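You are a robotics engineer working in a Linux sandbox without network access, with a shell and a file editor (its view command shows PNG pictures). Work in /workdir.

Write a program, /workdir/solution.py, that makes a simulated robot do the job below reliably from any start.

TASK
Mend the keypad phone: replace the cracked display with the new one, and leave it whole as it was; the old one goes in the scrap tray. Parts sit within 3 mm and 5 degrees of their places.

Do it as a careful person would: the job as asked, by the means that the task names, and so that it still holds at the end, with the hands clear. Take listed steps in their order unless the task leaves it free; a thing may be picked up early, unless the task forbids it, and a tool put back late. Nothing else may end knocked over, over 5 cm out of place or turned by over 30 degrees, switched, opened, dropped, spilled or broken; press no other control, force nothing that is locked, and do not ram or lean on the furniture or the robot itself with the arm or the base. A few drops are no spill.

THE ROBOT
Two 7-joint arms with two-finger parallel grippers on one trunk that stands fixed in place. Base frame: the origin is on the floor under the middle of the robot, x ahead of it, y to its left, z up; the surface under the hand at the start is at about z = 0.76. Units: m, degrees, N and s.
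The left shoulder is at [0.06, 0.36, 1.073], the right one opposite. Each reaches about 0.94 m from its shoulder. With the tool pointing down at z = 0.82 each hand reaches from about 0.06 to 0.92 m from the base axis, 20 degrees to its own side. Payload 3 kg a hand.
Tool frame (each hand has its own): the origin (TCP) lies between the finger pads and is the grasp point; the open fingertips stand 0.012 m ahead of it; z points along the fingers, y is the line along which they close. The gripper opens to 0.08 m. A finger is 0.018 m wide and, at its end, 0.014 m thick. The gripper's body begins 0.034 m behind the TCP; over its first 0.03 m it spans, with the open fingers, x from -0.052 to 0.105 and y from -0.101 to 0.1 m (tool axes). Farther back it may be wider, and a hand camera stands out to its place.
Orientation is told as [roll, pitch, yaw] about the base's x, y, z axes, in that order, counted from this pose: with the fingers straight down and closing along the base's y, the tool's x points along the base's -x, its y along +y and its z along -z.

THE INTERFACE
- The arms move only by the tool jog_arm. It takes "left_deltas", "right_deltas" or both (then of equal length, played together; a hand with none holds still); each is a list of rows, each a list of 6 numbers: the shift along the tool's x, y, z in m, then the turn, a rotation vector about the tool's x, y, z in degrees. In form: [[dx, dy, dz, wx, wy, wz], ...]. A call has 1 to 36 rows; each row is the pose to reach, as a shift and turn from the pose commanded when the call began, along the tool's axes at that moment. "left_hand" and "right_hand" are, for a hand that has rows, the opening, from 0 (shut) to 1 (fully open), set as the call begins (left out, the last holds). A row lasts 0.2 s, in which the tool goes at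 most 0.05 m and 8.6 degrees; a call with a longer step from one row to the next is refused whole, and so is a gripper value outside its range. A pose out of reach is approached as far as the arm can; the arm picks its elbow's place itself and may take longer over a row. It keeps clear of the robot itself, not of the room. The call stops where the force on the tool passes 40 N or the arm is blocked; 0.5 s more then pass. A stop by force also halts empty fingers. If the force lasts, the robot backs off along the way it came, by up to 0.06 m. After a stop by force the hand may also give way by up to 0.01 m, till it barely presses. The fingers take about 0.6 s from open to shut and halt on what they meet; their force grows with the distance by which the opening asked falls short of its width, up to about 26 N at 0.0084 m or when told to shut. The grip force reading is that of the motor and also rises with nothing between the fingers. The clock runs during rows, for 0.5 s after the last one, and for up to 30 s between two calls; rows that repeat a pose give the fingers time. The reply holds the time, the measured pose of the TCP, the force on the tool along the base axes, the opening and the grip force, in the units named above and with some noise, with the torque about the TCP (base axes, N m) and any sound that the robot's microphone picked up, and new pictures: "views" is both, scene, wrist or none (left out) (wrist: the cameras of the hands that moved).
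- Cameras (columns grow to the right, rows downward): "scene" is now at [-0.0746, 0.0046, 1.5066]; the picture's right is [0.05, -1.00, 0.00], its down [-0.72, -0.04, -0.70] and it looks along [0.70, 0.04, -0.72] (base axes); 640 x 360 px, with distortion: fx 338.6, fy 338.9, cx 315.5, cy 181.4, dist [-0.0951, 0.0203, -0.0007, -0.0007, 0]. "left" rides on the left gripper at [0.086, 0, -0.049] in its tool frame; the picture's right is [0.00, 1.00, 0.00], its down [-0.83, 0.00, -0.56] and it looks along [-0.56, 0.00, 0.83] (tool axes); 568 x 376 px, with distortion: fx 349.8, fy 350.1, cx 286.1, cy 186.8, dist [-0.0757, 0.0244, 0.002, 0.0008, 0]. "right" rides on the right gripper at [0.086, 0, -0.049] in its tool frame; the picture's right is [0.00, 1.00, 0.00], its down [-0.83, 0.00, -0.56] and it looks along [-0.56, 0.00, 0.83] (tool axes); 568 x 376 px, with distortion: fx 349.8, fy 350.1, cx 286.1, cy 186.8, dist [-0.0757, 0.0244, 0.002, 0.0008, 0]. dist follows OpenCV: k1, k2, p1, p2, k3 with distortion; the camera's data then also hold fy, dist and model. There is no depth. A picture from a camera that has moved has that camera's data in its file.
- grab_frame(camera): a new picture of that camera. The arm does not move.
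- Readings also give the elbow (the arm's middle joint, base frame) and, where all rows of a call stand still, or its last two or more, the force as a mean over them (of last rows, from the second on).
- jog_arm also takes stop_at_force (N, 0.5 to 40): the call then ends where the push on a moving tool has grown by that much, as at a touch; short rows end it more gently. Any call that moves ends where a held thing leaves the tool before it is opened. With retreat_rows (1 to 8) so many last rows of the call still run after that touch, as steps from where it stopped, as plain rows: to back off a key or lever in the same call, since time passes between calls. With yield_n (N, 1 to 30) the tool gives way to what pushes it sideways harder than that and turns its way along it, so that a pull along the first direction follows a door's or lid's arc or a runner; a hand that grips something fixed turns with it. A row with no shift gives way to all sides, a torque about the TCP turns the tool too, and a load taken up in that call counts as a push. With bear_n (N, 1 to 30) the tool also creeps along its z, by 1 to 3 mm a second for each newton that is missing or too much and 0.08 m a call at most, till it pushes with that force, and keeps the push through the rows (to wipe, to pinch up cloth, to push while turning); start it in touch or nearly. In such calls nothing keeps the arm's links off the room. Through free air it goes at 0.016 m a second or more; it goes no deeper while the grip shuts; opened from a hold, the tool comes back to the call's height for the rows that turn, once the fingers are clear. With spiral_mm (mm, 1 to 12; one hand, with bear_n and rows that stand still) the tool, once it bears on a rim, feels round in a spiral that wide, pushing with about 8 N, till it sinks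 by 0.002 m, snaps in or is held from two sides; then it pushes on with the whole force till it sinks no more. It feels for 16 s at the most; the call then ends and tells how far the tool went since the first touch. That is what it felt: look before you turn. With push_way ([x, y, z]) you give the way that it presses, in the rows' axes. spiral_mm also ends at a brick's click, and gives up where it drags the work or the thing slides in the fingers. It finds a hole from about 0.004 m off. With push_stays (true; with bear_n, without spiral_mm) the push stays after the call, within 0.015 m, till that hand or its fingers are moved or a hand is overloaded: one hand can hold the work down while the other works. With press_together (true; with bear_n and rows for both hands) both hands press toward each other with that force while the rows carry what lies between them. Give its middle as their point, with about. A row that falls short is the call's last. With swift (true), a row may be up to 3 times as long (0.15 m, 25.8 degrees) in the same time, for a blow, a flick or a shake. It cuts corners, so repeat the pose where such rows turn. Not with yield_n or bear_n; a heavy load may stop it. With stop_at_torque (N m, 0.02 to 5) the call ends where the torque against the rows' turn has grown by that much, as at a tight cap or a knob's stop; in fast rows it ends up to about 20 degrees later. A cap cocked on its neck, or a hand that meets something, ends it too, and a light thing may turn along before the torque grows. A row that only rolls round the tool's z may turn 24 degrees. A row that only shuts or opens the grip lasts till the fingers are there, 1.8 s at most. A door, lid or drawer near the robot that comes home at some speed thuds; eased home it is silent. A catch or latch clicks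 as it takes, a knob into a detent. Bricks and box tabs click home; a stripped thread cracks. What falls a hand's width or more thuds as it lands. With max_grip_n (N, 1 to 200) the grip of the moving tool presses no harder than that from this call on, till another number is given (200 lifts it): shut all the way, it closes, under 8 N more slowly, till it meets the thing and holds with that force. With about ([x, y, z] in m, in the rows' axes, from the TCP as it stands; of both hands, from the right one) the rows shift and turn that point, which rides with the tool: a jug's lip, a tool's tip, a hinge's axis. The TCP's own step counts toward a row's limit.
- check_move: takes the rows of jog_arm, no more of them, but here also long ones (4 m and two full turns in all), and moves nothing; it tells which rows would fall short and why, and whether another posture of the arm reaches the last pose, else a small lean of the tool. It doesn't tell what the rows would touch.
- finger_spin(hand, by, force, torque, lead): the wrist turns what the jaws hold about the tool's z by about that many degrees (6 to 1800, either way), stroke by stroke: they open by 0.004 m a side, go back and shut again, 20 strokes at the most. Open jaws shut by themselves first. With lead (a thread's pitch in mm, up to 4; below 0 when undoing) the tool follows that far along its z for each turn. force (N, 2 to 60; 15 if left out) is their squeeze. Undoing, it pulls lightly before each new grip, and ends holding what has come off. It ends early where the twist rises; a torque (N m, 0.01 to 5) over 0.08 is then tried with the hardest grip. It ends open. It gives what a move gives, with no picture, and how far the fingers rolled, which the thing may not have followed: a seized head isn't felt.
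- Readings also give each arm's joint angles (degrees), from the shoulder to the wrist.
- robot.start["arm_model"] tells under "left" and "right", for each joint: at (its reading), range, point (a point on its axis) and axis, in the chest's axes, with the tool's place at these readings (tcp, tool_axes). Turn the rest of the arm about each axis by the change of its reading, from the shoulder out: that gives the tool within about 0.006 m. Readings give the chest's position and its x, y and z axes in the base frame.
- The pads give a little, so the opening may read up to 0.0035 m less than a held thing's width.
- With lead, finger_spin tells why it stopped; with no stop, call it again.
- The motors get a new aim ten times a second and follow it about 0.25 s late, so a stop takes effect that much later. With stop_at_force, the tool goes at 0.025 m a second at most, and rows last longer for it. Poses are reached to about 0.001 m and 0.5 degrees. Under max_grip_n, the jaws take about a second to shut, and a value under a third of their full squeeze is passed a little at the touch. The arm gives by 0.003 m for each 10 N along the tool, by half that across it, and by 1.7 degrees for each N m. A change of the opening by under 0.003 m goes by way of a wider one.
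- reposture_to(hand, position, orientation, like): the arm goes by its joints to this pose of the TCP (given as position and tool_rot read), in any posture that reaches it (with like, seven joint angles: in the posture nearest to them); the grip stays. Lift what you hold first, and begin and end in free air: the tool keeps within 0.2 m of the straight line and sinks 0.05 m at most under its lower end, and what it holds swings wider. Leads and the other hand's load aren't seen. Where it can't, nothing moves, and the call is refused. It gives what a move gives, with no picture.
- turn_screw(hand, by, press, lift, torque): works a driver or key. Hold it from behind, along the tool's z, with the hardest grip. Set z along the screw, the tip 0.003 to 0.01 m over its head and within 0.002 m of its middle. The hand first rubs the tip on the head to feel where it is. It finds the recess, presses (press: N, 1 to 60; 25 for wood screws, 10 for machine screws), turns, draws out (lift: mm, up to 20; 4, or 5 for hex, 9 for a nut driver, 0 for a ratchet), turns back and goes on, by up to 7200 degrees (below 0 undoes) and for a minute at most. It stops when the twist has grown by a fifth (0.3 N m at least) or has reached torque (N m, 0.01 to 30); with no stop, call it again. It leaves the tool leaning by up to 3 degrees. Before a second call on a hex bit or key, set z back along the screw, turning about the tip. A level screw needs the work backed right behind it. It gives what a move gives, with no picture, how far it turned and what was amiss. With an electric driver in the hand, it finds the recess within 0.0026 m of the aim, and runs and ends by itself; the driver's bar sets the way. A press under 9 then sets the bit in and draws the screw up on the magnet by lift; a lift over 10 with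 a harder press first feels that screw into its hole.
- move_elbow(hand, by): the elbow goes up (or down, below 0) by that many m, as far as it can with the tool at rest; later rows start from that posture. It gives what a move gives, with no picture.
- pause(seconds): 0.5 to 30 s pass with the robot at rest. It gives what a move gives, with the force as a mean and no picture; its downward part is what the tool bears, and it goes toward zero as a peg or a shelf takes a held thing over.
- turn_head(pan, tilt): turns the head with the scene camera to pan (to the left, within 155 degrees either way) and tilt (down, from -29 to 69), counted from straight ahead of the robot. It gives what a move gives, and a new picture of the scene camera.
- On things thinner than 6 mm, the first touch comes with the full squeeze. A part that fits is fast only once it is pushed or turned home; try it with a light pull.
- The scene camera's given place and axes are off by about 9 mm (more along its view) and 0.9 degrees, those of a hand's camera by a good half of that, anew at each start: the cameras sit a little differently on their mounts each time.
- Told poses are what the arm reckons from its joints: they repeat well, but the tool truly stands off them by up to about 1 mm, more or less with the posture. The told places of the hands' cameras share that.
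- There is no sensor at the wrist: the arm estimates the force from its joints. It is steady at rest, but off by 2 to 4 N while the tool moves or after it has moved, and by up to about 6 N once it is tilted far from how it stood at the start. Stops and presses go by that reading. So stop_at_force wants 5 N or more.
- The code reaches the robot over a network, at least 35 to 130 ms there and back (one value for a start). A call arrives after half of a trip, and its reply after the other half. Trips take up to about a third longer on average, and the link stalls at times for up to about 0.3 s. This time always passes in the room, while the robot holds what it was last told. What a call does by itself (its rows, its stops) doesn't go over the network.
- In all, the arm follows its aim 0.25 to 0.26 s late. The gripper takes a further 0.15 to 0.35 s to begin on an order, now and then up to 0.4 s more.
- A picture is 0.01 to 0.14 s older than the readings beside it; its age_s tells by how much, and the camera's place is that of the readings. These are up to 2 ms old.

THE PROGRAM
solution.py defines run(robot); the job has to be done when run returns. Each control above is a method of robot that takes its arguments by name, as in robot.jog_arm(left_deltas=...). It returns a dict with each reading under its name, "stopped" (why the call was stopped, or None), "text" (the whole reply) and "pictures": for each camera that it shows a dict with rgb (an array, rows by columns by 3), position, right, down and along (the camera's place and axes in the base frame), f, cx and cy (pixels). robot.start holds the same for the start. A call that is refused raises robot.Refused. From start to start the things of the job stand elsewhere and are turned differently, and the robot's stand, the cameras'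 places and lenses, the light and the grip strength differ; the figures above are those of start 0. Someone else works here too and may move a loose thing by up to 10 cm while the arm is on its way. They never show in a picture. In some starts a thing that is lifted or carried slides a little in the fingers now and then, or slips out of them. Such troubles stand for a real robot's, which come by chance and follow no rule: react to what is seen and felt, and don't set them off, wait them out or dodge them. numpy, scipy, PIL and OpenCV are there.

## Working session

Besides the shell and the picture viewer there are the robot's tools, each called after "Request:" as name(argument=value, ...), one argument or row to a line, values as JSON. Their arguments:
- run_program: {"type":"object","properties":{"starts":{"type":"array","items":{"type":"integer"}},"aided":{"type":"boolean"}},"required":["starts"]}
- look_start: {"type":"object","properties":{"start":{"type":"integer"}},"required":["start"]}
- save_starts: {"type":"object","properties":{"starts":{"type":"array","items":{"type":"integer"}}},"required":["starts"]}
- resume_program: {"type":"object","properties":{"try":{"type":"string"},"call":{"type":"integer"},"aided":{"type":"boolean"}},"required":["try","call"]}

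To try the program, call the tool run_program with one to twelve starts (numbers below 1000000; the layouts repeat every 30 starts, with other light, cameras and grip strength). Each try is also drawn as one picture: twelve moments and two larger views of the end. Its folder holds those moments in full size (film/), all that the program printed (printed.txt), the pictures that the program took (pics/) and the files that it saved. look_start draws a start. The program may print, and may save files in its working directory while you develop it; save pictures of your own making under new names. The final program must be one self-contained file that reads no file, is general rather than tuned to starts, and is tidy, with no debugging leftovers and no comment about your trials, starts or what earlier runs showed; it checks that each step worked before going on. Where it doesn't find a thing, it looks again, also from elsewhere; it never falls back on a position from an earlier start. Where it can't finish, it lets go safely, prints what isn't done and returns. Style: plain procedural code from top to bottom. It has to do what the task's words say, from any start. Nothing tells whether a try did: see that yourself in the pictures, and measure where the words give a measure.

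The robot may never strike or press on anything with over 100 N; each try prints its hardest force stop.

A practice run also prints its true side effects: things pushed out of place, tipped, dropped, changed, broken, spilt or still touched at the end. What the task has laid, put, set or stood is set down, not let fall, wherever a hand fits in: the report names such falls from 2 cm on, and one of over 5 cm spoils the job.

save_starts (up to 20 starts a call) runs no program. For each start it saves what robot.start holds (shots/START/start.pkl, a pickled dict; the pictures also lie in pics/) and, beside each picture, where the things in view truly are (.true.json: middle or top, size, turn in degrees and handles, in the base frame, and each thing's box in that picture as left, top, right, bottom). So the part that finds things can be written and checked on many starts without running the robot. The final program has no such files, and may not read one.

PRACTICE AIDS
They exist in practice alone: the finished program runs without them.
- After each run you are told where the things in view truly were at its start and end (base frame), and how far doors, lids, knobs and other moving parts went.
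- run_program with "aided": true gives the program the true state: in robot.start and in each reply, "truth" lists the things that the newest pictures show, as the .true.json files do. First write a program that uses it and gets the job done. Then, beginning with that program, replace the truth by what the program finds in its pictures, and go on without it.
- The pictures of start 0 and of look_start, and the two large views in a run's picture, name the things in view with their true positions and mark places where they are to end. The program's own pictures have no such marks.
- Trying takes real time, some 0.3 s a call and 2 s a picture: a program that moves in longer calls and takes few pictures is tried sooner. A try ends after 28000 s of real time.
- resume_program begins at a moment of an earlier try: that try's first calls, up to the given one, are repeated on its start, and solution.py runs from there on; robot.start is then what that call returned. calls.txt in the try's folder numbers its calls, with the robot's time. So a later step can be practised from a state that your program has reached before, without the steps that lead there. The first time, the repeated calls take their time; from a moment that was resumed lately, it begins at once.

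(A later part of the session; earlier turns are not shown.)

```bash
cd /workdir; ls; ls dev; wc -l dev/vis.py dev/job.py; cat mk.sh; cat tr.sh; cat dev/vis.py
```

```text
__pycache__
dev
m1.png
m2.png
m3.png
m_scene.png
mk.sh
mont.py
pics
runs
shots
solution.py
start0
sumr.sh
tab.py
tr.sh
D.json
a1.py
data.py
draw.py
drop.py
e1.py
e2.py
e3.py
e4.py
e5.py
e6.py
getpics.py
hist.py
items.pkl
job.py
job_v1.py
job_v2.py
job_v3.py
job_v3a.py
learn.py
lib.py
mods.py
rect.py
show.py
t1.py
t2.py
t3.py
t4.py
t5.py
t6.py
t7.py
t8.py
t9.py
tail.py
topview.py
vis.py
vis_learn.py
vis_v1.py
vis_v2.py
vis_v3.py
vis_v3a.py
x1.py
x2.py
x3.py
  413 dev/vis.py
  791 dev/job.py
 1204 total
#!/bin/bash
# builds solution.py; "final" leaves the development logging out
if [ "$1" = final ]; then cat dev/vis.py dev/job.py > solution.py; else cat dev/vis.py dev/job.py dev/tail.py $1 > solution.py; fi
python3 -m py_compile solution.py
#!/bin/bash
# short digest of a run folder's trace: troubles only
for d in "$@"; do echo "## $d"; grep -E "None|: it |: the |stopped:|not done|EXCEPTION|Error|False|passed its|left the tool|out of reach|thud|falls short|blocked" $d/trace.txt | cut -c1-200 | head -${N:-14}; done
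"""Replaces the cracked display of a keypad phone.

The left hand takes the phone apart from the top down and lays the parts on bare bench, puts the
cracked display in the scrap tray, fits the new one and puts the parts back in reverse order. The
right hand helps where the left one does not reach. Things are found, on the bench and between the
fingers, by laying models of their edges on the pictures of the hand cameras.

Lengths are in metres (those of the shapes in mm) and angles in degrees. A thing's own axes start
in the middle of its foot: x runs along the phone toward the torch, y across it, z up.
"""
from itertools import product
from types import SimpleNamespace

import cv2
import numpy as np
from numpy.linalg import inv, norm
from scipy.spatial.transform import Rotation

# ------------------------------------------------------------------ poses


def pose(x=0.0, y=0.0, z=0.0, roll=0.0, pitch=0.0, yaw=0.0):
    """A 4 x 4 pose from a place and turns about x, y and z."""
    matrix = np.eye(4)
    matrix[:3, :3] = Rotation.from_euler("xyz", [roll, pitch, yaw], degrees=True).as_matrix()
    matrix[:3, 3] = x, y, z
    return matrix


def turned(roll, pitch, yaw):
    """A turn that first pitches a thing about its own y, by any angle, then rolls and yaws it."""
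    return pose(roll=roll, yaw=yaw) @ pose(pitch=pitch)


def angles(place):
    """The roll, pitch and yaw by which a pose is turned."""
    return Rotation.from_matrix(place[:3, :3]).as_euler("yxz", degrees=True)[[1, 0, 2]]


def tilt(place):
    return np.degrees(np.arccos(np.clip(place[2, 2], -1, 1)))


def level(place):
    """The upright pose with the same place and yaw."""
    return pose(*place[:3, 3], yaw=angles(place)[2])


def nudged(place, *numbers):
    """The pose moved and turned along and about its level axes."""
    frame = level(place)
    return frame @ pose(*numbers) @ inv(frame) @ place


def shifted(place, x=0.0, y=0.0, z=0.0):
    """The pose moved along the base's axes."""
    return pose(x, y, z) @ place


def apply(place, points):
    return np.asarray(points) @ place[:3, :3].T + place[:3, 3]


def change(start, end):
    """The shift and the rotation vector that lead from one pose to another, in the first one's axes."""
    step = inv(start) @ end
    return np.r_[step[:3, 3], Rotation.from_matrix(step[:3, :3]).as_rotvec(degrees=True)]


def between(start, end, part):
    step, partly = change(start, end) * part, np.eye(4)
    partly[:3, 3], partly[:3, :3] = step[:3], Rotation.from_rotvec(step[3:], degrees=True).as_matrix()
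    return start @ partly


def apart(one, other):
    return norm(one[:3, 3] - other[:3, 3])


def matches(one, other, x, y, z, slant, yaw):
    """Whether two poses differ by no more than this, in the first one's axes."""
    off = inv(one) @ other
    return (np.abs(np.r_[off[:3, 3], tilt(off), angles(off)[2]]) <= (x, y, z, slant, yaw)).all()


def span(half, step):
    """Evenly spaced numbers from -half to half."""
    count = int(round(half / step))
    return np.arange(-count, count + 1) * step


def grid(*axes):
    return np.stack(np.meshgrid(*axes, indexing="ij"), -1).reshape(-1, len(axes))


DOWN = pose(pitch=180)  # the tool with its fingers straight down

# ------------------------------------------------------------------ shapes

# Mixes of red, green and blue in which a surface stands out from what lies beside it.
COLOURS = {"light": (0, 0.5, 0.5), "dark": (0, -0.5, -0.5), "orange": (0.7, 0, -0.7),
           "green": (-0.8, 1.6, -0.8), "blue": (-0.6, 0, 0.6), "red": (0.8, -0.4, -0.4)}
MIXES = np.array(list(COLOURS.values()), np.float32)
FACES = {"near": (0, 0), "far": (0, 1), "right": (1, 0), "left": (1, 1), "foot": (2, 0), "top": (2, 1)}
ALL = " ".join(FACES)
# An edge counts wherever it shows, only where the face beyond it is turned away, or only against the background.
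MARK, BRINK, OUTLINE = range(3)


def borders(box, colour, faces=ALL, sides=ALL, kind=MARK):
    """Edges round some faces of a box (x0, x1, y0, y1, z0, z1)."""
    box = np.reshape(box, (3, 2)) / 1000
    edges = []
    for face, side in product(faces.split(), sides.split()):
        (axis, end), (side_axis, side_end) = FACES[face], FACES[side]
        if side_axis != axis:
            ends = box.T.copy()
            ends[:, axis], ends[:, side_axis] = box[axis, end], box[side_axis, side_end]
            normal, outward = np.eye(3)[axis] * (2 * end - 1), np.eye(3)[side_axis] * (2 * side_end - 1)
            edges.append((*ends, normal, outward, list(COLOURS).index(colour), kind))
    return edges


def shape(outlined=(), colour=None, plain=(), marks=(), rounding=0.0, spacing=2.0):
    """A thing made of boxes, with points along the outline of some of them and along its marks."""
    edges = list(marks) + [edge for box in outlined for edge in borders(box, colour, kind=OUTLINE)]
    rows = []
    for start, end, *rest in edges:
        length = 1000 * norm(end - start)
        usable = length - 2 * rounding if rest[-1] == OUTLINE else length
        for distance in np.linspace(-usable / 2, usable / 2, max(int(usable / spacing), 0) + 2)[1:-1]:
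            rows.append((start + (0.5 + distance / length) * (end - start), *rest))
    points, normals, outwards, mixes, kinds = map(np.array, zip(*rows))
    solids = np.reshape([*outlined, *plain], (-1, 3, 2)) / 1000
    low, high = solids[:, :, 0].min(0), solids[:, :, 1].max(0)
    return SimpleNamespace(points=points, normals=normals, outwards=outwards, mixes=mixes, kinds=kinds,
                           solids=solids, low=low, high=high, corners=grid(*zip(low, high)))


def both_sides(x0, x1, y0, y1, z0, z1):
    return [(x0, x1, y0, y1, z0, z1), (x0, x1, -y1, -y0, z0, z1)]


def make_shapes():
    shapes = {}
    shapes["holder"] = shape(
        [(-86, 84.6, -42.2, 42.2, 0, 8.7), (-11.5, 11.5, -64.8, 64.8, 0, 2.3)], "blue",
        plain=[(-82, 82, -30, 30, 8, 24), (-64, 64, -25.5, 25.5, 20, 31.7), (-104, -80, -5, 5, 10, 21),
               *both_sides(-4.5, 4.5, 49, 58, 0, 7)],
        rounding=6, spacing=3)

    shapes["plain bumper"] = shape(
        [(-5.5, 5.5, -29.3, 29.3, 14.8, 16.4), (-5.5, -3.5, -29.3, 29.3, 0, 16.4),
         *both_sides(-5.5, 5.5, 27.7, 29.3, 0, 16.4)], "orange", spacing=1.5)

    lamp = (-2.8, 4.1, -11.9, 11.9, 16.4, 18.7)
    shapes["torch bumper"] = shape(
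        [(-6.9, 6.9, -29.4, 29.4, 14.8, 16.4), (4.9, 6.9, -29.4, 29.4, 0, 16.4),
         *both_sides(-6.9, 6.9, 27.8, 29.4, 0, 16.4)], "orange", plain=[lamp],
        marks=borders(lamp, "light", "top", "left right far", BRINK) + borders(lamp, "light", "near", "foot")
        + borders((-6.9, 6.9, -27.8, 27.8, 14.8, 16.4), "orange", "near", "foot", BRINK), spacing=1.5)

    shapes["front shell"] = shape(
        [(-64.6, -55, -26.8, 26.8, 7.5, 10.5), (-4.2, 2.2, -26.8, 26.8, 7.5, 10.5),
         (49.1, 64.6, -26.8, 26.8, 7.5, 10.5), (-64.6, -63, -26.8, 26.8, 0, 10.5), (63, 64.6, -26.8, 26.8, 0, 10.5),
         *both_sides(-64.6, 2.2, 21, 26.8, 7.5, 10.5), *both_sides(-4.2, 64.6, 17.9, 26.8, 7.5, 10.5),
         *both_sides(-64.6, 64.6, 25.3, 26.8, 0, 10.5)], "green", rounding=8, spacing=3)

    keys = [(x - 4.8, x + 4.8, y - 6, y + 6, 0, 9.5) for x, y in grid(np.arange(5) * 9.71 - 20, span(13.4, 13.4))]
    shapes["keypad"] = shape(
        [(-27.1, 27.1, -21.7, 21.7, 0, 2.4)], "light", plain=[(-24.8, 23.6, -19.4, 19.4, 0, 9.5)],
        marks=[edge for key in keys for edge in borders(key, "light", "top", "left right far")],
        rounding=2, spacing=2.5)

    frame, tab = (-27.7, 27.7, -21.8, 21.8, 0, 4.1), (-36.2, -28.7, -12.1, 12.1, 0, 0.3)
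    shapes["bezel"] = shape(
        plain=[tab, (-27.7, -23.3, -21.8, 21.8, 0, 4.1), (22.4, 27.7, -21.8, 21.8, 0, 4.1),
               *both_sides(-27.7, 27.7, 17, 21.8, 3.4, 4.1)],
        marks=borders(frame, "light", "top", "left right far") + borders(tab, "light", "top", "left right near")
        + borders((-23.3, 22.4, -17, 17, 0, 4.1), "dark", "top"))

    body = (-26.1, 26.1, -19.7, 19.7, 0, 4.8)
    shapes["cracked display"] = shapes["new display"] = shape(
        plain=[body], marks=borders((-25.5, 25.2, -19.3, 19.3, 0, 4.8), "dark", "top")
        + borders(body, "light", "near", "left right foot")
        + borders((-25.5, -21.9, -5.5, 5.5, 0, 4.8), "orange", "top"), spacing=1.5)

    shapes["rest"] = shape([(-40, 40, -35, 35, 0, 5), (-19, 19, -14, 14, 0, 13)], "light")

    shapes["tray"] = shape(
        [(-49.6, 49.6, -54.8, 54.8, 0, 4), (-49.6, -47, -54.8, 54.8, 0, 19), (47, 49.6, -54.8, 54.8, 0, 19),
         *both_sides(-49.6, 49.6, 52, 54.8, 0, 19)], "red", rounding=11, spacing=4)
    return shapes


SHAPES = make_shapes()


def fingertips(gap):
    """The white stripes on the fingertips, in the tool's axes."""
    stripes = both_sides(-9, 9.1, 500 * gap + 9.4, 500 * gap + 14.3, -5.5, 9.9)
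    return shape(plain=stripes, spacing=0.8,
                 marks=[edge for stripe in stripes for edge in borders(stripe, "light", "far", "left right top")])


def fingers(gap):
    """The solid parts of the fingers, in the tool's axes."""
    return np.reshape(both_sides(-9.5, 9.5, 500 * gap + 1.5, 500 * gap + 15, -40, 10)
                      + both_sides(-9.5, 9.5, 500 * gap + 8, 500 * gap + 30, -40, -6), (-1, 3, 2)) / 1000


def crossing(eye, points, solids):
    """Where the ray from the eye through each point first meets a solid: 1 at the point, inf if never."""
    reach = (solids - eye[:, None]).T[..., None] / ((points - eye).T[:, None] + 1e-12)
    enter, leave = np.minimum(*reach).max(0), np.maximum(*reach).min(0)
    return np.where((enter < leave) & (leave > 0), enter, np.inf).min(0)


# ------------------------------------------------------------------ pictures


def make_view(picture, camera, screens=()):
    """A picture with its camera's pose and the solids, as (place, boxes), that may hide things in it."""
    return SimpleNamespace(image=cv2.GaussianBlur(picture["rgb"].astype(np.float32), (0, 0), 0.7),
                           lens=[float(picture[key]) for key in ("f", "fy", "cx", "cy")],
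                           dist=[float(k) for k in picture["dist"]], camera=camera, screens=list(screens), maps={})


def told_camera(picture):
    camera = np.eye(4)
    camera[:3] = np.column_stack([picture[key] for key in ("right", "down", "along", "position")])
    return camera


def project(view, x, y, z):
    """Column and row of points that are given along the camera's axes."""
    (fx, fy, cx, cy), (k1, k2, p1, p2, k3) = view.lens, view.dist
    z = np.maximum(z, 0.005)
    x, y = x / z, y / z
    r2 = np.minimum(x * x + y * y, 2)
    scale = 1 + r2 * (k1 + r2 * (k2 + r2 * k3)) + 2 * (p1 * y + p2 * x)
    return fx * (x * scale + p2 * r2) + cx, fy * (y * scale + p1 * r2) + cy


def pixels(view, place, points):
    """Where the points of a thing at this place lie in the picture."""
    return np.stack(project(view, *np.moveaxis(apply(inv(view.camera) @ place, points), -1, 0)), -1)


def sample(image, spots):
    spots = spots.astype(np.float32)
    return cv2.remap(image, spots[..., 0], spots[..., 1], cv2.INTER_LINEAR, borderMode=cv2.BORDER_REPLICATE)


def in_sight(view, place, points):
    """Which points are in the picture and not hidden."""
    spots = pixels(view, place, points)
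    seen = ((spots > 3) & (spots < np.array(view.image.shape[1::-1]) - 4)).all(1)
    for screen, solids in view.screens:
        to_screen = inv(screen)
        seen &= crossing((to_screen @ view.camera)[:3, 3], apply(to_screen @ place, points), solids) > 1
    return seen


def facing(view, model, place):
    """Indices of the points whose edges the thing itself shows to the camera."""
    eye = (inv(place) @ view.camera)[:3, 3]
    to_eye = eye - model.points
    index = np.flatnonzero(((to_eye * model.normals).sum(1) > 0)
                           & ((model.kinds == MARK) | ((to_eye * model.outwards).sum(1) <= 0)))
    kinds = model.kinds[index]
    outside = model.points[index] + 0.0004 * (model.normals[index] + model.outwards[index] * (kinds != MARK)[:, None])
    meets = crossing(eye, outside, model.solids)
    return index[np.where(kinds == OUTLINE, np.isinf(meets), meets > 1)]


def edge_pixels(view, model, place, index):
    """The pixels of some of a model's points, and the way out of their faces in the picture."""
    spots = pixels(view, place, model.points[index])
    ahead = model.points[index] + 0.0005 * np.cross(model.normals[index], model.outwards[index])
    along = pixels(view, place, ahead) - spots
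    return spots, along[:, ::-1] * (-1, 1) / (norm(along, axis=1, keepdims=True) + 1e-9)


def nearest_edges(view, mixes, spots, outs, window):
    """How far outward a matching edge lies from each spot (px), and how clear it is (0 to 1)."""
    if len(spots) == 0:
        return np.zeros(0), np.zeros(0)
    steps = span(window + 1, 0.5)
    lines = spots[:, None] + steps[:, None] * outs[:, None]
    aside = (outs[:, ::-1] * (-1, 1))[:, None]
    colours = sum(sample(view.image, lines + shift * aside) for shift in (-1.5, 0, 1.5)) / 3
    profile = np.einsum("nsc,nc->ns", colours, MIXES[mixes])
    fall = profile[:, :-2] - profile[:, 2:]
    before, here, after = fall[:, :-2], fall[:, 1:-1], fall[:, 2:]
    peak = (here > 1) & (here >= before) & (here > after)
    offsets = peak * (steps[2:-2] + 0.25 * (after - before) / np.maximum(2 * here - before - after, 1e-6))
    clear = peak * here / (np.abs(here) + 6)
    best = np.arange(len(spots)), np.argmax(clear * np.exp(-0.5 * (offsets / window) ** 2), 1)
    return offsets[best], clear[best]


def align(scene, spread, windows=(5, 4, 3, 2, 2), wanted=0.5):
    """Finds the numbers, each within about its spread of 0, that lay the models' edges on the pictures'.

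    scene(numbers) lists (view, model, place). Also gives, for each of these, the share of its
    points that met an edge, with each colour counting alike, and marked down where less than the
    wanted part of them is in sight.
    """
    spread = np.array(spread, float)
    guess, units = np.zeros(len(spread)), np.eye(len(spread))
    for window in windows:
        varied = [scene((guess + 0.01 * unit) * spread) for unit in units]
        found, sights = [], []
        for k, (view, model, place) in enumerate(scene(guess * spread)):
            shown = facing(view, model, place)
            index = shown[in_sight(view, place, model.points[shown])]
            spots, outs = edge_pixels(view, model, place, index)
            slope = [((pixels(other[k][0], other[k][2], model.points[index]) - spots) * outs).sum(1) / 0.01
                     for other in varied]
            found.append((*nearest_edges(view, model.mixes[index], spots, outs, window), np.transpose(slope)))
            sights.append((model.mixes[index], min(len(index) / max(wanted * len(shown), 20), 1)))
        miss, clear, slope = map(np.concatenate, zip(*found))
        step = np.zeros(len(guess))
        for width in (window, window / 2, window / 4, window / 4):
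            trust = clear / (1 + ((miss - slope @ step) / width) ** 2) ** 2
            step = np.linalg.solve(slope.T * trust @ slope + units, slope.T @ (trust * miss) - guess)
        guess += step
    shares = []
    for (miss, clear, slope), (mixes, enough) in zip(found, sights):
        met = np.minimum(2 * clear, 1) * np.exp(-0.5 * (miss - slope @ step) ** 2)
        weights = 1 / np.maximum(np.bincount(mixes)[mixes], 16)
        shares.append(enough * (met @ weights) / max(weights.sum(), 1e-9))
    return guess * spread, shares


def edge_maps(view, mix, slack):
    """For each of 16 directions, how clearly the colour falls off that way within slack pixels."""
    if (mix, slack) not in view.maps:
        level = view.image @ MIXES[mix]
        across, down = (cv2.Sobel(level, cv2.CV_32F, *order, scale=-1 / 8) for order in ((1, 0), (0, 1)))
        steep = np.hypot(across, down) + 1e-6
        clear = 255 * steep ** 2 / (steep ** 2 + 16)
        disc = cv2.getStructuringElement(cv2.MORPH_ELLIPSE, (2 * slack + 1,) * 2)
        maps = np.zeros((16, *level.shape), np.uint8)
        for k, way in enumerate(np.arange(16) * np.pi / 8):
            agree = np.clip((float(np.cos(way)) * across + float(np.sin(way)) * down) / steep * 7 - 5.8, 0, 1)
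            near = cv2.GaussianBlur(cv2.dilate(clear * agree, disc), (0, 0), slack / 2)
            maps[k, 1:-1, 1:-1] = near[1:-1, 1:-1]
        view.maps[mix, slack] = maps
    return view.maps[mix, slack]


def likely_places(view, model, middles, turns, slack, count):
    """Tries every turn at every place and gives the poses that match best, the best one first."""
    mixes = np.unique(model.mixes)
    maps = np.concatenate([edge_maps(view, mix, slack) for mix in mixes])
    height, width = maps.shape[1:]
    to_camera = inv(view.camera)
    tiles = np.unique(((middles - middles.min(0)) // (0.08, 0.08, 0.06)) @ (10000, 100, 1), return_inverse=True)[1]
    found = []
    for tile in (middles[tiles == k] for k in range(tiles.max() + 1)):
        origins = apply(to_camera, tile).astype(np.float32)
        for turn in turns:
            place = shifted(turn, *tile.mean(0))
            index = facing(view, model, place)
            if len(index) < 10:
                continue
            index = index[np.linspace(0, len(index) - 1, min(len(index), 64)).astype(int)]
            outs = edge_pixels(view, model, place, index)[1]
            ways = np.round(np.arctan2(outs[:, 1], outs[:, 0]) * 8 / np.pi).astype(int) % 16
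            offsets = (apply(turn, model.points[index]) @ to_camera[:3, :3].T).astype(np.float32)
            columns, rows = project(view, *(origins.T[:, :, None] + offsets.T[:, None]))
            scores = maps[16 * np.searchsorted(mixes, model.mixes[index]) + ways,
                          np.clip(rows + 0.5, 0, height - 1).astype(int),
                          np.clip(columns + 0.5, 0, width - 1).astype(int)].mean(1)
            found.append((scores.max(), shifted(turn, *tile[scores.argmax()])))
    places = []
    for _, place in sorted(found, key=lambda entry: -entry[0]):
        if all(apart(place, other) > 0.004 or norm(change(place, other)[3:]) > 16 for other in places):
            places.append(place)
            if len(places) == count:
                break
    return places


def best_fit(view, model, places, spread, wanted=0.5):
    """Fits the model from each of these poses. Gives (share, pose) for each, the best one first."""
    fits = []
    for place in places:
        numbers, shares = align(lambda numbers: [(view, model, nudged(place, *numbers))], spread, wanted=wanted)
        fits.append((shares[0], nudged(place, *numbers)))
    return sorted(fits, key=lambda fit: -fit[0])


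def shows_cracks(view, place):
    """Whether thin white lines cross the glass of the display at this place."""
    xs, ys = span(0.018, 0.0004), span(0.015, 0.0004)
    points = grid(xs, ys, [0.0048])
    glass = sample(view.image[..., 1], pixels(view, place, points).reshape(len(xs), len(ys), 2))
    lines = cv2.morphologyEx(glass, cv2.MORPH_TOPHAT, np.ones((9, 9))).ravel() > 20
    seen = in_sight(view, place, points)
    return lines[seen].sum() > 0.04 * seen.sum()




def shows_hollow(view, model, place):
    """Whether the upper side of the bumper at this place has bright rims round a dark inside."""
    face = (0, 0, 0.0082) + np.round(place[2, :3]) * (model.high[0], 0, 0.0082)
    rims, inside = (sample(view.image[..., 1], pixels(view, place, face + grid([0], (-y, y), [0]))[None]).mean()
                    for y in (0.0283, 0.0255))
    return inside < 0.8 * rims
```

```bash
cd /workdir; sed -n 1,420p dev/job.py
```

```text
# ------------------------------------------------------------------ the parts and the bench

BENCH = 0.76
TRAY_FLOOR = 0.004
LANE = -0.15  # this far before the holder's middle the hand passes the leaflet that stands on its left
STRIP = np.array([(-0.228, -0.22), (-0.082, 0.52)])  # corners, from the holder, of the bench where parts are laid
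EDGE = -0.2  # this far before the holder's middle the hand can lean out over the edge of the bench,
STIFF = (0.15, 0.48)  # except between these y, straight before the left shoulder, where its wrist would lock
TRAVEL = 0.83  # height of the empty tool on its way
CLEARANCE = 0.007  # of a carried part over other things


def part(width, seat, tip, spot, below=(), carried=0.014, snaps=False, outward=0.0):
    """width: between the fingers; seat: x and z from the holder; tip: of the fingers over the foot;
    spot: x and y from the holder where it is best laid down; below: what shows in the phone before it
    goes on; carried: height over bare bench; outward: how far from the phone's end it is lowered."""
    return SimpleNamespace(width=width, seat=pose(seat[0], 0, seat[1]), tip=tip, spot=spot, below=list(below),
                           carried=carried, snaps=snaps, outward=outward)


PARTS = {
    "plain bumper": part(0.059, (-0.0614, 0.025), 0.006, (-0.195, 0.34), ["front shell", "torch bumper"],
                         snaps=True, outward=-0.0012),
    "torch bumper": part(0.059, (0.0614, 0.025), 0.006, (-0.145, 0.34), ["front shell"], snaps=True, outward=0.0012),
    "front shell": part(0.054, (0, 0.029), 0.0018, (-0.155, 0.245), ["bezel", "keypad"], snaps=True),
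    "keypad": part(0.044, (-0.0297, 0.0306), 0.002, (-0.16, 0.16), ["bezel"]),
    "bezel": part(0.044, (0.026, 0.032), 0.0008, (-0.16, 0.08), ["new display"]),
    "cracked display": part(0.04, (0.0256, 0.0307), 0.0021, (-0.165, -0.01), carried=0.022),
    "new display": part(0.04, (0.0256, 0.0307), 0.0018, (-0.165, -0.01), carried=0.022),
}
COVERS = ["plain bumper", "torch bumper", "front shell", "keypad", "bezel"]  # from the top down

SHOULDERS = {"left": (0.06, 0.36, 1.073), "right": (0.06, -0.36, 1.073)}
PARKED = {"left": pose(0.45, 0.4, 1.02) @ DOWN, "right": pose(0.45, -0.4, 1.02) @ DOWN}
MOUNT = pose(0.086, 0, -0.049, -34.2, 0, 90)  # a hand's camera in the tool's axes, as designed


class Retry(Exception):
    """A step did not work, and is begun again from what is seen."""


class GiveUp(Exception):
    """The job cannot be finished."""


def in_holder(job, place):
    return inv(job.places["holder"]) @ place


def at_home(job, name, place):
    """Whether this is about the part's place in the phone."""
    return name in PARTS and apart(in_holder(job, place), PARTS[name].seat) < 0.005


def centre(name, place):
    """The level pose in the middle of a part."""
    return pose(*apply(place, SHAPES[name].corners).mean(0), yaw=angles(place)[2])


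def sag(name, place):
    """How far the lowest corner of a part lies under the middle of its foot."""
    return place[2, 3] - apply(place, SHAPES[name].corners)[:, 2].min()


def tipped(place):
    """By how many degrees, in whole quarter turns, a part has tipped over about its y."""
    return 90 * round(angles(place)[1] / 90)


def squared(place):
    """The pose without its slant, but as far tipped over."""
    return level(place) @ pose(pitch=tipped(place))


def lying(name, pitch):
    """The pose of a part that has tipped over by this much, from the middle of the side it lies on."""
    corners = apply(pose(pitch=pitch), SHAPES[name].corners)
    return pose(-corners[:, 0].mean(), 0, -corners[:, 2].min(), pitch=pitch) if pitch else pose()


def base(name, place):
    """The pose of the side that a part lies on."""
    return place @ inv(lying(name, tipped(place)))


def ground(job, name, points):
    """Heights of the known things, but for this one, at some points."""
    heights = np.full(len(points), job.places["holder"][2, 3])
    for other, place in job.places.items():
        if other != name and norm(points.mean(0) - place[:3, 3]) < 0.25:
            local = apply(inv(level(place)), points)[:, :2]
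            for solid in SHAPES[other].solids:
                corners = apply(inv(level(place)) @ place, grid(*solid))
                under = ((local > corners.min(0)[:2]) & (local < corners.max(0)[:2])).all(1)
                heights[under] = np.maximum(heights[under], place[2, 3] + corners[:, 2].max())
    return heights


def heights_under(job, name, place, room):
    """Heights of the known things under a part at this place and the fingers beside it, with room all round."""
    model = SHAPES[name]
    xs = np.linspace(min(model.low[0], -0.01) - room, max(model.high[0], 0.01) + room, 24)
    ys = span(model.high[1] + 0.016 + room, 0.004)
    return ground(job, name, apply(level(base(name, place)), grid(xs, ys, [0])))


def bench_spot(job, hand, name, at_edge):
    """The nearest place to a part's own, or to the edge before that, that is bare, roomy and in reach."""
    model, holder, (x, y) = SHAPES[name], job.places["holder"], PARTS[name].spot
    middles = grid([EDGE] if at_edge else x + span(0.03, 0.01), y + span(0.5, 0.01))
    for middle in middles[np.argsort(norm((middles - (x, y)) * (2, 1), axis=1))]:
        low, high = middle + model.low[:2] - (0.004, 0.022), middle + model.high[:2] + (0.004, 0.022)
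        spot = holder @ pose(*middle)
        if ((low > STRIP[0]).all() and (high < STRIP[1]).all() and not (at_edge and STIFF[0] < spot[1, 3] < STIFF[1])
                and ((job.clutter > low) & (job.clutter < high)).all(1).sum() <= 20
                and heights_under(job, name, spot, 0.025 if at_edge else 0.012).max() <= holder[2, 3]
                and all(reaches(either, grip_pose(name, spot, 0)) for either in (hand, "left"))):
            return spot
    raise GiveUp(f"there is no room on the bench for the {name}")


def tray_spot(job):
    """The middle of the tray's floor, turned as little as the tray's sides allow."""
    tray = job.places["tray"]
    return pose(*tray[:2, 3], job.places["holder"][2, 3] + TRAY_FLOOR, yaw=(angles(tray)[2] + 55) % 90 - 55)


def seat_of(job, name):
    """Where a part belongs, reckoned from where the bumpers sat on the two ends of the phone."""
    near, far = job.ends["plain bumper"], job.ends["torch bumper"]
    middle = pose(*(near + far) / 2, yaw=np.degrees(np.arctan2(far[1] - near[1], far[0] - near[0])))
    return shifted(middle, z=-PARTS["plain bumper"].seat[2, 3]) @ PARTS[name].seat


# ------------------------------------------------------------------ moving


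def measured(job, hand):
    return pose(*job.reply[hand + "_position"], *job.reply[hand + "_tool_rot"]) @ DOWN


def gap(job, hand):
    return job.reply[hand + "_finger_gap"]


def jog(job, hand, poses, opening=None, **options):
    """One call to the arm. Keeps track of the pose it is commanded to, and tells if it got there."""
    start = job.aims[hand]
    if opening is not None:
        options[hand + "_hand"] = float(np.clip(opening / 0.08, 0, 1))
    options[hand + "_deltas"] = [change(start, place).tolist() for place in poses]
    job.reply = job.robot.jog_arm(**options)
    job.heard += " ".join(line for line in job.reply["text"].splitlines() if line.startswith("heard"))
    stopped, now = job.reply["stopped"], measured(job, hand)
    if stopped and "row's line" in stopped:
        line = poses[-1][:3, 3] - start[:3, 3]
        job.aims[hand] = between(start, poses[-1], (now[:3, 3] - start[:3, 3]) @ line / max(line @ line, 1e-9))
    elif stopped or "bear_n" in options or "out of reach" in job.reply["text"]:
        job.aims[hand] = now
    else:
        job.aims[hand] = poses[-1]
    return not stopped


def move(job, hand, *corners, step=0.04, **options):
    """Moves the tool straight from pose to pose, and tells if it got there without being stopped."""
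    poses = [job.aims[hand]]
    for corner in corners:
        start, way = poses[-1], change(poses[-1], corner)
        count = max(1, int(np.ceil(max(norm(way[:3]) / step, norm(way[3:]) / 7.5))))
        poses += [between(start, corner, (k + 1) / count) for k in range(count)]
    return all(jog(job, hand, poses[first:first + 36], **options) for first in range(1, len(poses), 36))


def rise(job, hand, height, step=0.015):
    move(job, hand, shifted(job.aims[hand], z=height), step=step)


def settle(job, hand, **options):
    """Lets the tool come to rest in free air, and draws the commanded pose toward the measured one."""
    jog(job, hand, [job.aims[hand]] * 2, **options)
    job.aims[hand] = between(job.aims[hand], measured(job, hand), 0.5)


def set_fingers(job, hand, opening):
    jog(job, hand, [job.aims[hand]], opening=opening)


def way(job, start, end, step):
    """Poses from one place to another, by the lane where the straight way could meet the leaflet."""
    first, last = in_holder(job, start)[:2, 3], in_holder(job, end)[:2, 3]
    corners = [first, last]
    if max(first[1], last[1]) > 0.02 and abs(first[1] - last[1]) > 0.02:
        corners[1:1] = [(min(first[0], LANE), first[1]), (min(last[0], LANE), last[1])]
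    corners = apply(job.places["holder"], np.column_stack([corners, np.zeros(len(corners))]))
    lengths = np.r_[0, np.cumsum(norm(np.diff(corners, axis=0), axis=1))]
    poses = []
    for fraction in np.linspace(0, 1, int(lengths[-1] / step) + 2):
        poses.append(between(start, end, fraction))
        poses[-1][:2, 3] = [np.interp(fraction * lengths[-1], lengths, corners[:, axis]) for axis in (0, 1)]
    return poses


def travel(job, hand, goal, **options):
    """Takes the empty hand to a pose, over everything on the bench. The other hand makes way first."""
    other = "right" if hand == "left" else "left"
    if apart(job.aims[other], PARKED[other]) > 0.05 and goal is not PARKED[hand]:
        travel(job, other, PARKED[other])
    poses = way(job, job.aims[hand], goal, 0.04)
    for place in poses:
        place[2, 3] = max(place[2, 3], TRAVEL)
    if not move(job, hand, *poses, goal, step=0.045, **options):
        raise Retry("the arm was stopped on its way")


def over(tool):
    """The pose above this one from which the hand looks before it comes down."""
    return shifted(tool, z=max(0.03, TRAVEL - tool[2, 3]))


def reaches(hand, tool):
    """Whether the wrist, which sits behind and beside the tool, is within the arm's length."""
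    wrist = tool[:3, 3] - 0.207 * tool[:3, 2] - SHOULDERS[hand]
    along = wrist @ tool[:3, 2]
    return np.hypot(norm(wrist - along * tool[:3, 2]) - 0.088, along) < 0.714


def grip_pose(name, place, lean):
    """The tool's pose for holding a part, leaning so that the wrist is nearer to the robot."""
    under = base(name, place)
    roll, pitch, yaw = angles(under)
    tip = 0.003 if tipped(place) else PARTS[name].tip - 0.005 * abs(np.sin(np.radians(pitch)))
    tip += 0.0063 * np.sin(np.radians(lean))
    return (pose(*under[:3, 3], roll=np.clip(roll, -12, 12), yaw=yaw) @ pose(z=tip, pitch=-lean)
            @ DOWN @ pose(z=-0.012))


def least_lean(hand, name, *places):
    """The least lean with which a hand reaches a part at all these places, or None."""
    for lean in range(15 if "bumper" in name else 9):
        if all(reaches(hand, grip_pose(name, place, lean)) for place in places):
            return lean
    return None


# ------------------------------------------------------------------ looking


def look(job, hand, sought=None):
    """A picture from the hand at rest. The fingers and the known things, but for the one sought, hide others."""
    settle(job, hand, views="wrist")
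    tool = measured(job, hand)
    screens = [(place, SHAPES[name].solids) for name, place in job.places.items() if name != sought]
    return make_view(job.reply["pictures"][hand], tool @ job.mounts[hand], screens + [(tool, fingers(gap(job, hand)))])


def look_at(job, hand, point, distance, sought=None):
    """A picture of a point on the bench, from as near to this distance as the arm gets."""
    tool = shifted(DOWN, *(point - apply(DOWN @ MOUNT, (0, 0, distance))))
    while not reaches(hand, tool):
        inward = np.subtract(SHOULDERS[hand], tool[:3, 3])[:2]
        tool = shifted(tool, *(0.01 * inward / norm(inward)))
    travel(job, hand, tool, opening=0.08)
    return look(job, hand, sought)


def calibrate(job, hand):
    """Finds how a hand's camera sits on its mount, from the fingertips at two openings."""
    pairs = []
    for opening in (0.03, 0.08):
        set_fingers(job, hand, opening)
        view = look(job, hand)
        view.camera, view.screens = MOUNT, []
        pairs.append((view, fingertips(gap(job, hand))))
    shifts = grid(span(0.016, 0.001), span(0.016, 0.001), span(0.03, 0.002)) @ MOUNT[:3, :3].T
    fits = []
    for shift in (shift for view, tips in pairs for shift in likely_places(view, tips, shifts, [pose()], 3, 2)):
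        def tool_seen(numbers):
            return MOUNT @ inv(pose(*numbers)) @ inv(MOUNT) @ shift
        numbers, shares = align(lambda numbers: [(view, tips, tool_seen(numbers)) for view, tips in pairs],
                                (0.005, 0.005, 0.005, 0.5, 0.5, 0.5))
        fits.append((np.mean(shares), inv(tool_seen(numbers)) @ MOUNT))
    share, job.mounts[hand] = max(fits, key=lambda fit: fit[0])
    job.tips[hand] = pairs
    return share > 0.55


def find_holder(job):
    """Finds the holder with the head's camera, then closely with the left hand's, which it helps to calibrate."""
    model = SHAPES["holder"]
    for pan, head_tilt in ((10, 45), (35, 45), (-20, 45), (10, 35), (10, 58)):
        job.reply = job.robot.turn_head(pan=pan, tilt=head_tilt)
        picture = job.reply["pictures"]["scene"]
        view = make_view(picture, told_camera(picture))
        middles = grid(np.arange(0.45, 1, 0.004), np.arange(-0.4, 0.6, 0.004), [BENCH])
        places = likely_places(view, model, middles, [pose(yaw=yaw) for yaw in span(10, 10)], 1, 6)
        share, rough = best_fit(view, model, places, (0.01, 0.01, 0.001, 0.1, 0.1, 2))[0]
        if share < 0.55:
            continue
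        job.places["holder"] = rough = pose(*rough[:2, 3], BENCH, yaw=angles(rough)[2])
        view = look_at(job, "left", apply(rough, (-0.04, 0, 0)), 0.3, "holder")
        middles = rough[:3, 3] + grid(span(0.06, 0.002), span(0.06, 0.002), span(0.008, 0.008))
        places = likely_places(view, model, middles, [pose(yaw=yaw) for yaw in span(12, 4)], 3, 4)
        share, holder = best_fit(view, model, places, (0.005, 0.005, 0.005, 1, 1, 2))[0]
        if share < 0.6:
            continue
        job.places["holder"] = holder = level(holder)
        views = [view, look_at(job, "left", apply(holder, (-0.01, 0, 0.02)), 0.2, "holder")]
        mount = job.mounts["left"]

        def scene(numbers):
            fix, place = pose(*numbers[:6]), holder @ pose(*numbers[6:9], yaw=numbers[9])
            return ([(view, model, view.camera @ inv(fix) @ inv(view.camera) @ place) for view in views]
                    + [(view, tips, MOUNT @ inv(mount @ fix)) for view, tips in job.tips["left"]])
        numbers = align(scene, (0.003, 0.003, 0.003, 1, 1, 1, 0.005, 0.005, 0.005, 1), (8, 6, 4, 3, 2, 2))[0]
        job.mounts["left"] = mount @ pose(*numbers[:6])
        job.places["holder"] = holder @ pose(*numbers[6:9], yaw=numbers[9])
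        return
    raise GiveUp("the phone's holder was not found")


def survey(job):
    """Marks where the strip of bench before the holder and the leaflet is not bare wood."""
    holder = job.places["holder"]
    cells = grid(np.arange(*STRIP[:, 0], 0.002), np.arange(*STRIP[:, 1], 0.002), [0])
    seen, marked = np.zeros((2, len(cells)), bool)
    for y in (0.32, -0.04):
        view = look_at(job, "left", apply(holder, (-0.12, y, 0)), 0.3)
        steep = np.hypot(*(cv2.Sobel(view.image, cv2.CV_32F, *order, scale=1 / 8) for order in ((1, 0), (0, 1))))
        shown = in_sight(view, holder, cells)
        marked |= shown & (sample(steep.max(2), pixels(view, holder, cells)[:, None])[:, 0] > 9)
        seen |= shown
    job.clutter = cells[marked | ~seen, :2]


def believable(job, view, name, place):
    """Whether a good match can be the thing itself rather than one that is like it."""
    height = place[2, 3] - sag(name, place) - job.places["holder"][2, 3]
    if "display" in name and shows_cracks(view, place) != (name == "cracked display"):
        return False
    if "bumper" in name and tilt(base(name, place)) < 15:
        open_side_up = abs(tipped(place)) == 180 or tipped(place) * PARTS[name].outward > 0
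        if shows_hollow(view, SHAPES[name], place) != open_side_up:
            return False
    twins = [other for other in job.places if other != name and "bumper" in other and "bumper" in name]
    return -0.008 < height < 0.055 and all(apart(place, job.places[twin]) > 0.02 for twin in twins)


def recognise(job, view, name, places, least, wanted=0.5):
    """The best fit from these poses that is good enough and believable, or None.

    A bumper's outline suits many slants, so it is first taken to lie flat on one of its sides.
    """
    rounds = [(map(squared, places), 0.05, 0.75)] if "bumper" in name else []
    for starts, slant, enough in rounds + [(places, 8, least)]:
        for share, place in best_fit(view, SHAPES[name], starts, (0.004, 0.004, 0.006, slant, slant, 5), wanted):
            if share > enough and believable(job, view, name, place):
                return place
    return None


def sides(job, name, guess):
    """The pitches at which a thing may lie flat: a bumper that is off the phone may have tipped over."""
    return (0, -90, 90, 180) if "bumper" in name and not at_home(job, name, guess) else (0,)


def candidates(view, name, middles, turns, pitches, count):
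    return [place for pitch in pitches for place in likely_places(
        view, SHAPES[name], middles, [turn @ lying(name, pitch) for turn in turns], 3, count)]


def find_near(job, view, name, guess, reach=0.012, pitches=None):
    """The pose of a thing that should be about at the guessed one, or None. A slight slant is taken for none."""
    under = base(name, guess)
    middles = under[:3, 3] + grid(span(reach, 0.001), span(reach, 0.001), span(0.004, 0.002))
    turns = [pose(yaw=yaw) @ shifted(under, *-under[:3, 3]) for yaw in span(8, 4)]
    places = [guess] + candidates(view, name, middles, turns, pitches or sides(job, name, guess), 3)
    place = recognise(job, view, name, places, 0.5, 0.2)
    if place is not None and tilt(base(name, place)) < (5 if "bumper" in name else 2):
        place = best_fit(view, SHAPES[name], [squared(place)], (0.002, 0.002, 0.002, 0.05, 0.05, 2))[0][1]
    return place


def find_anywhere(job, view, name, guess):
    """The pose of a thing that lies flat anywhere in the picture, or aslant near the guessed place, or None."""
    middle, yaw = np.r_[guess[:2, 3], job.places["holder"][2, 3]], angles(guess)[2]
    middles = middle + grid(span(0.26, 0.003), span(0.3, 0.003), [0.004, 0.03][:1 if name == "tray" else 2])
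    middles = middles[in_sight(SimpleNamespace(**{**vars(view), "screens": []}), pose(), middles)]
    turns = [pose(yaw=yaw + turn) for turn in span(90 if name == "tray" else 60, 7.5)]
    place = recognise(job, view, name, candidates(view, name, middles, turns, sides(job, name, guess), 8), 0.66)
    if place is None and name != "tray":
        middles = middle + grid(span(0.075, 0.003), span(0.075, 0.003), (0.01, 0.028))
        turns = [turned(roll, pitch, yaw + turn) for roll, pitch, turn in grid(span(36, 18), span(36, 18), span(30, 10))]
        place = recognise(job, view, name, candidates(view, name, middles, turns, sides(job, name, guess), 12), 0.62)
    return place


def search(job, name, guess):
    """Looks for a thing around a place, from one viewpoint after another, and notes where it is."""
    job.places.pop(name, None)
    for dx, dy, distance in ((0, 0, 0.24), (0.07, 0, 0.22), (0, -0.14, 0.28), (0, 0.14, 0.28), (-0.04, 0, 0.3),
                             (-0.1, 0, 0.22), (0, -0.28, 0.28), (0, 0.28, 0.28)):
        point = np.r_[guess[:2, 3] + (dx, dy), BENCH]
        hand = "left" if point[1] > -0.2 else "right"
        place = find_anywhere(job, look_at(job, hand, point, distance), name, guess)
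        if place is not None:
            view = look_at(job, "left" if place[1, 3] > -0.2 else "right", place[:3, 3], 0.19)
            place = find_near(job, view, name, place)
        if place is not None:
            job.places[name] = place
            return
    raise GiveUp(f"the {name} was not found")


def confirm(job, view, name, reach=0.012):
    """Notes where a thing is now: about where it was, or else wherever a search finds it. Tells which."""
    place = find_near(job, view, name, job.places[name], reach)
    if place is None:
```

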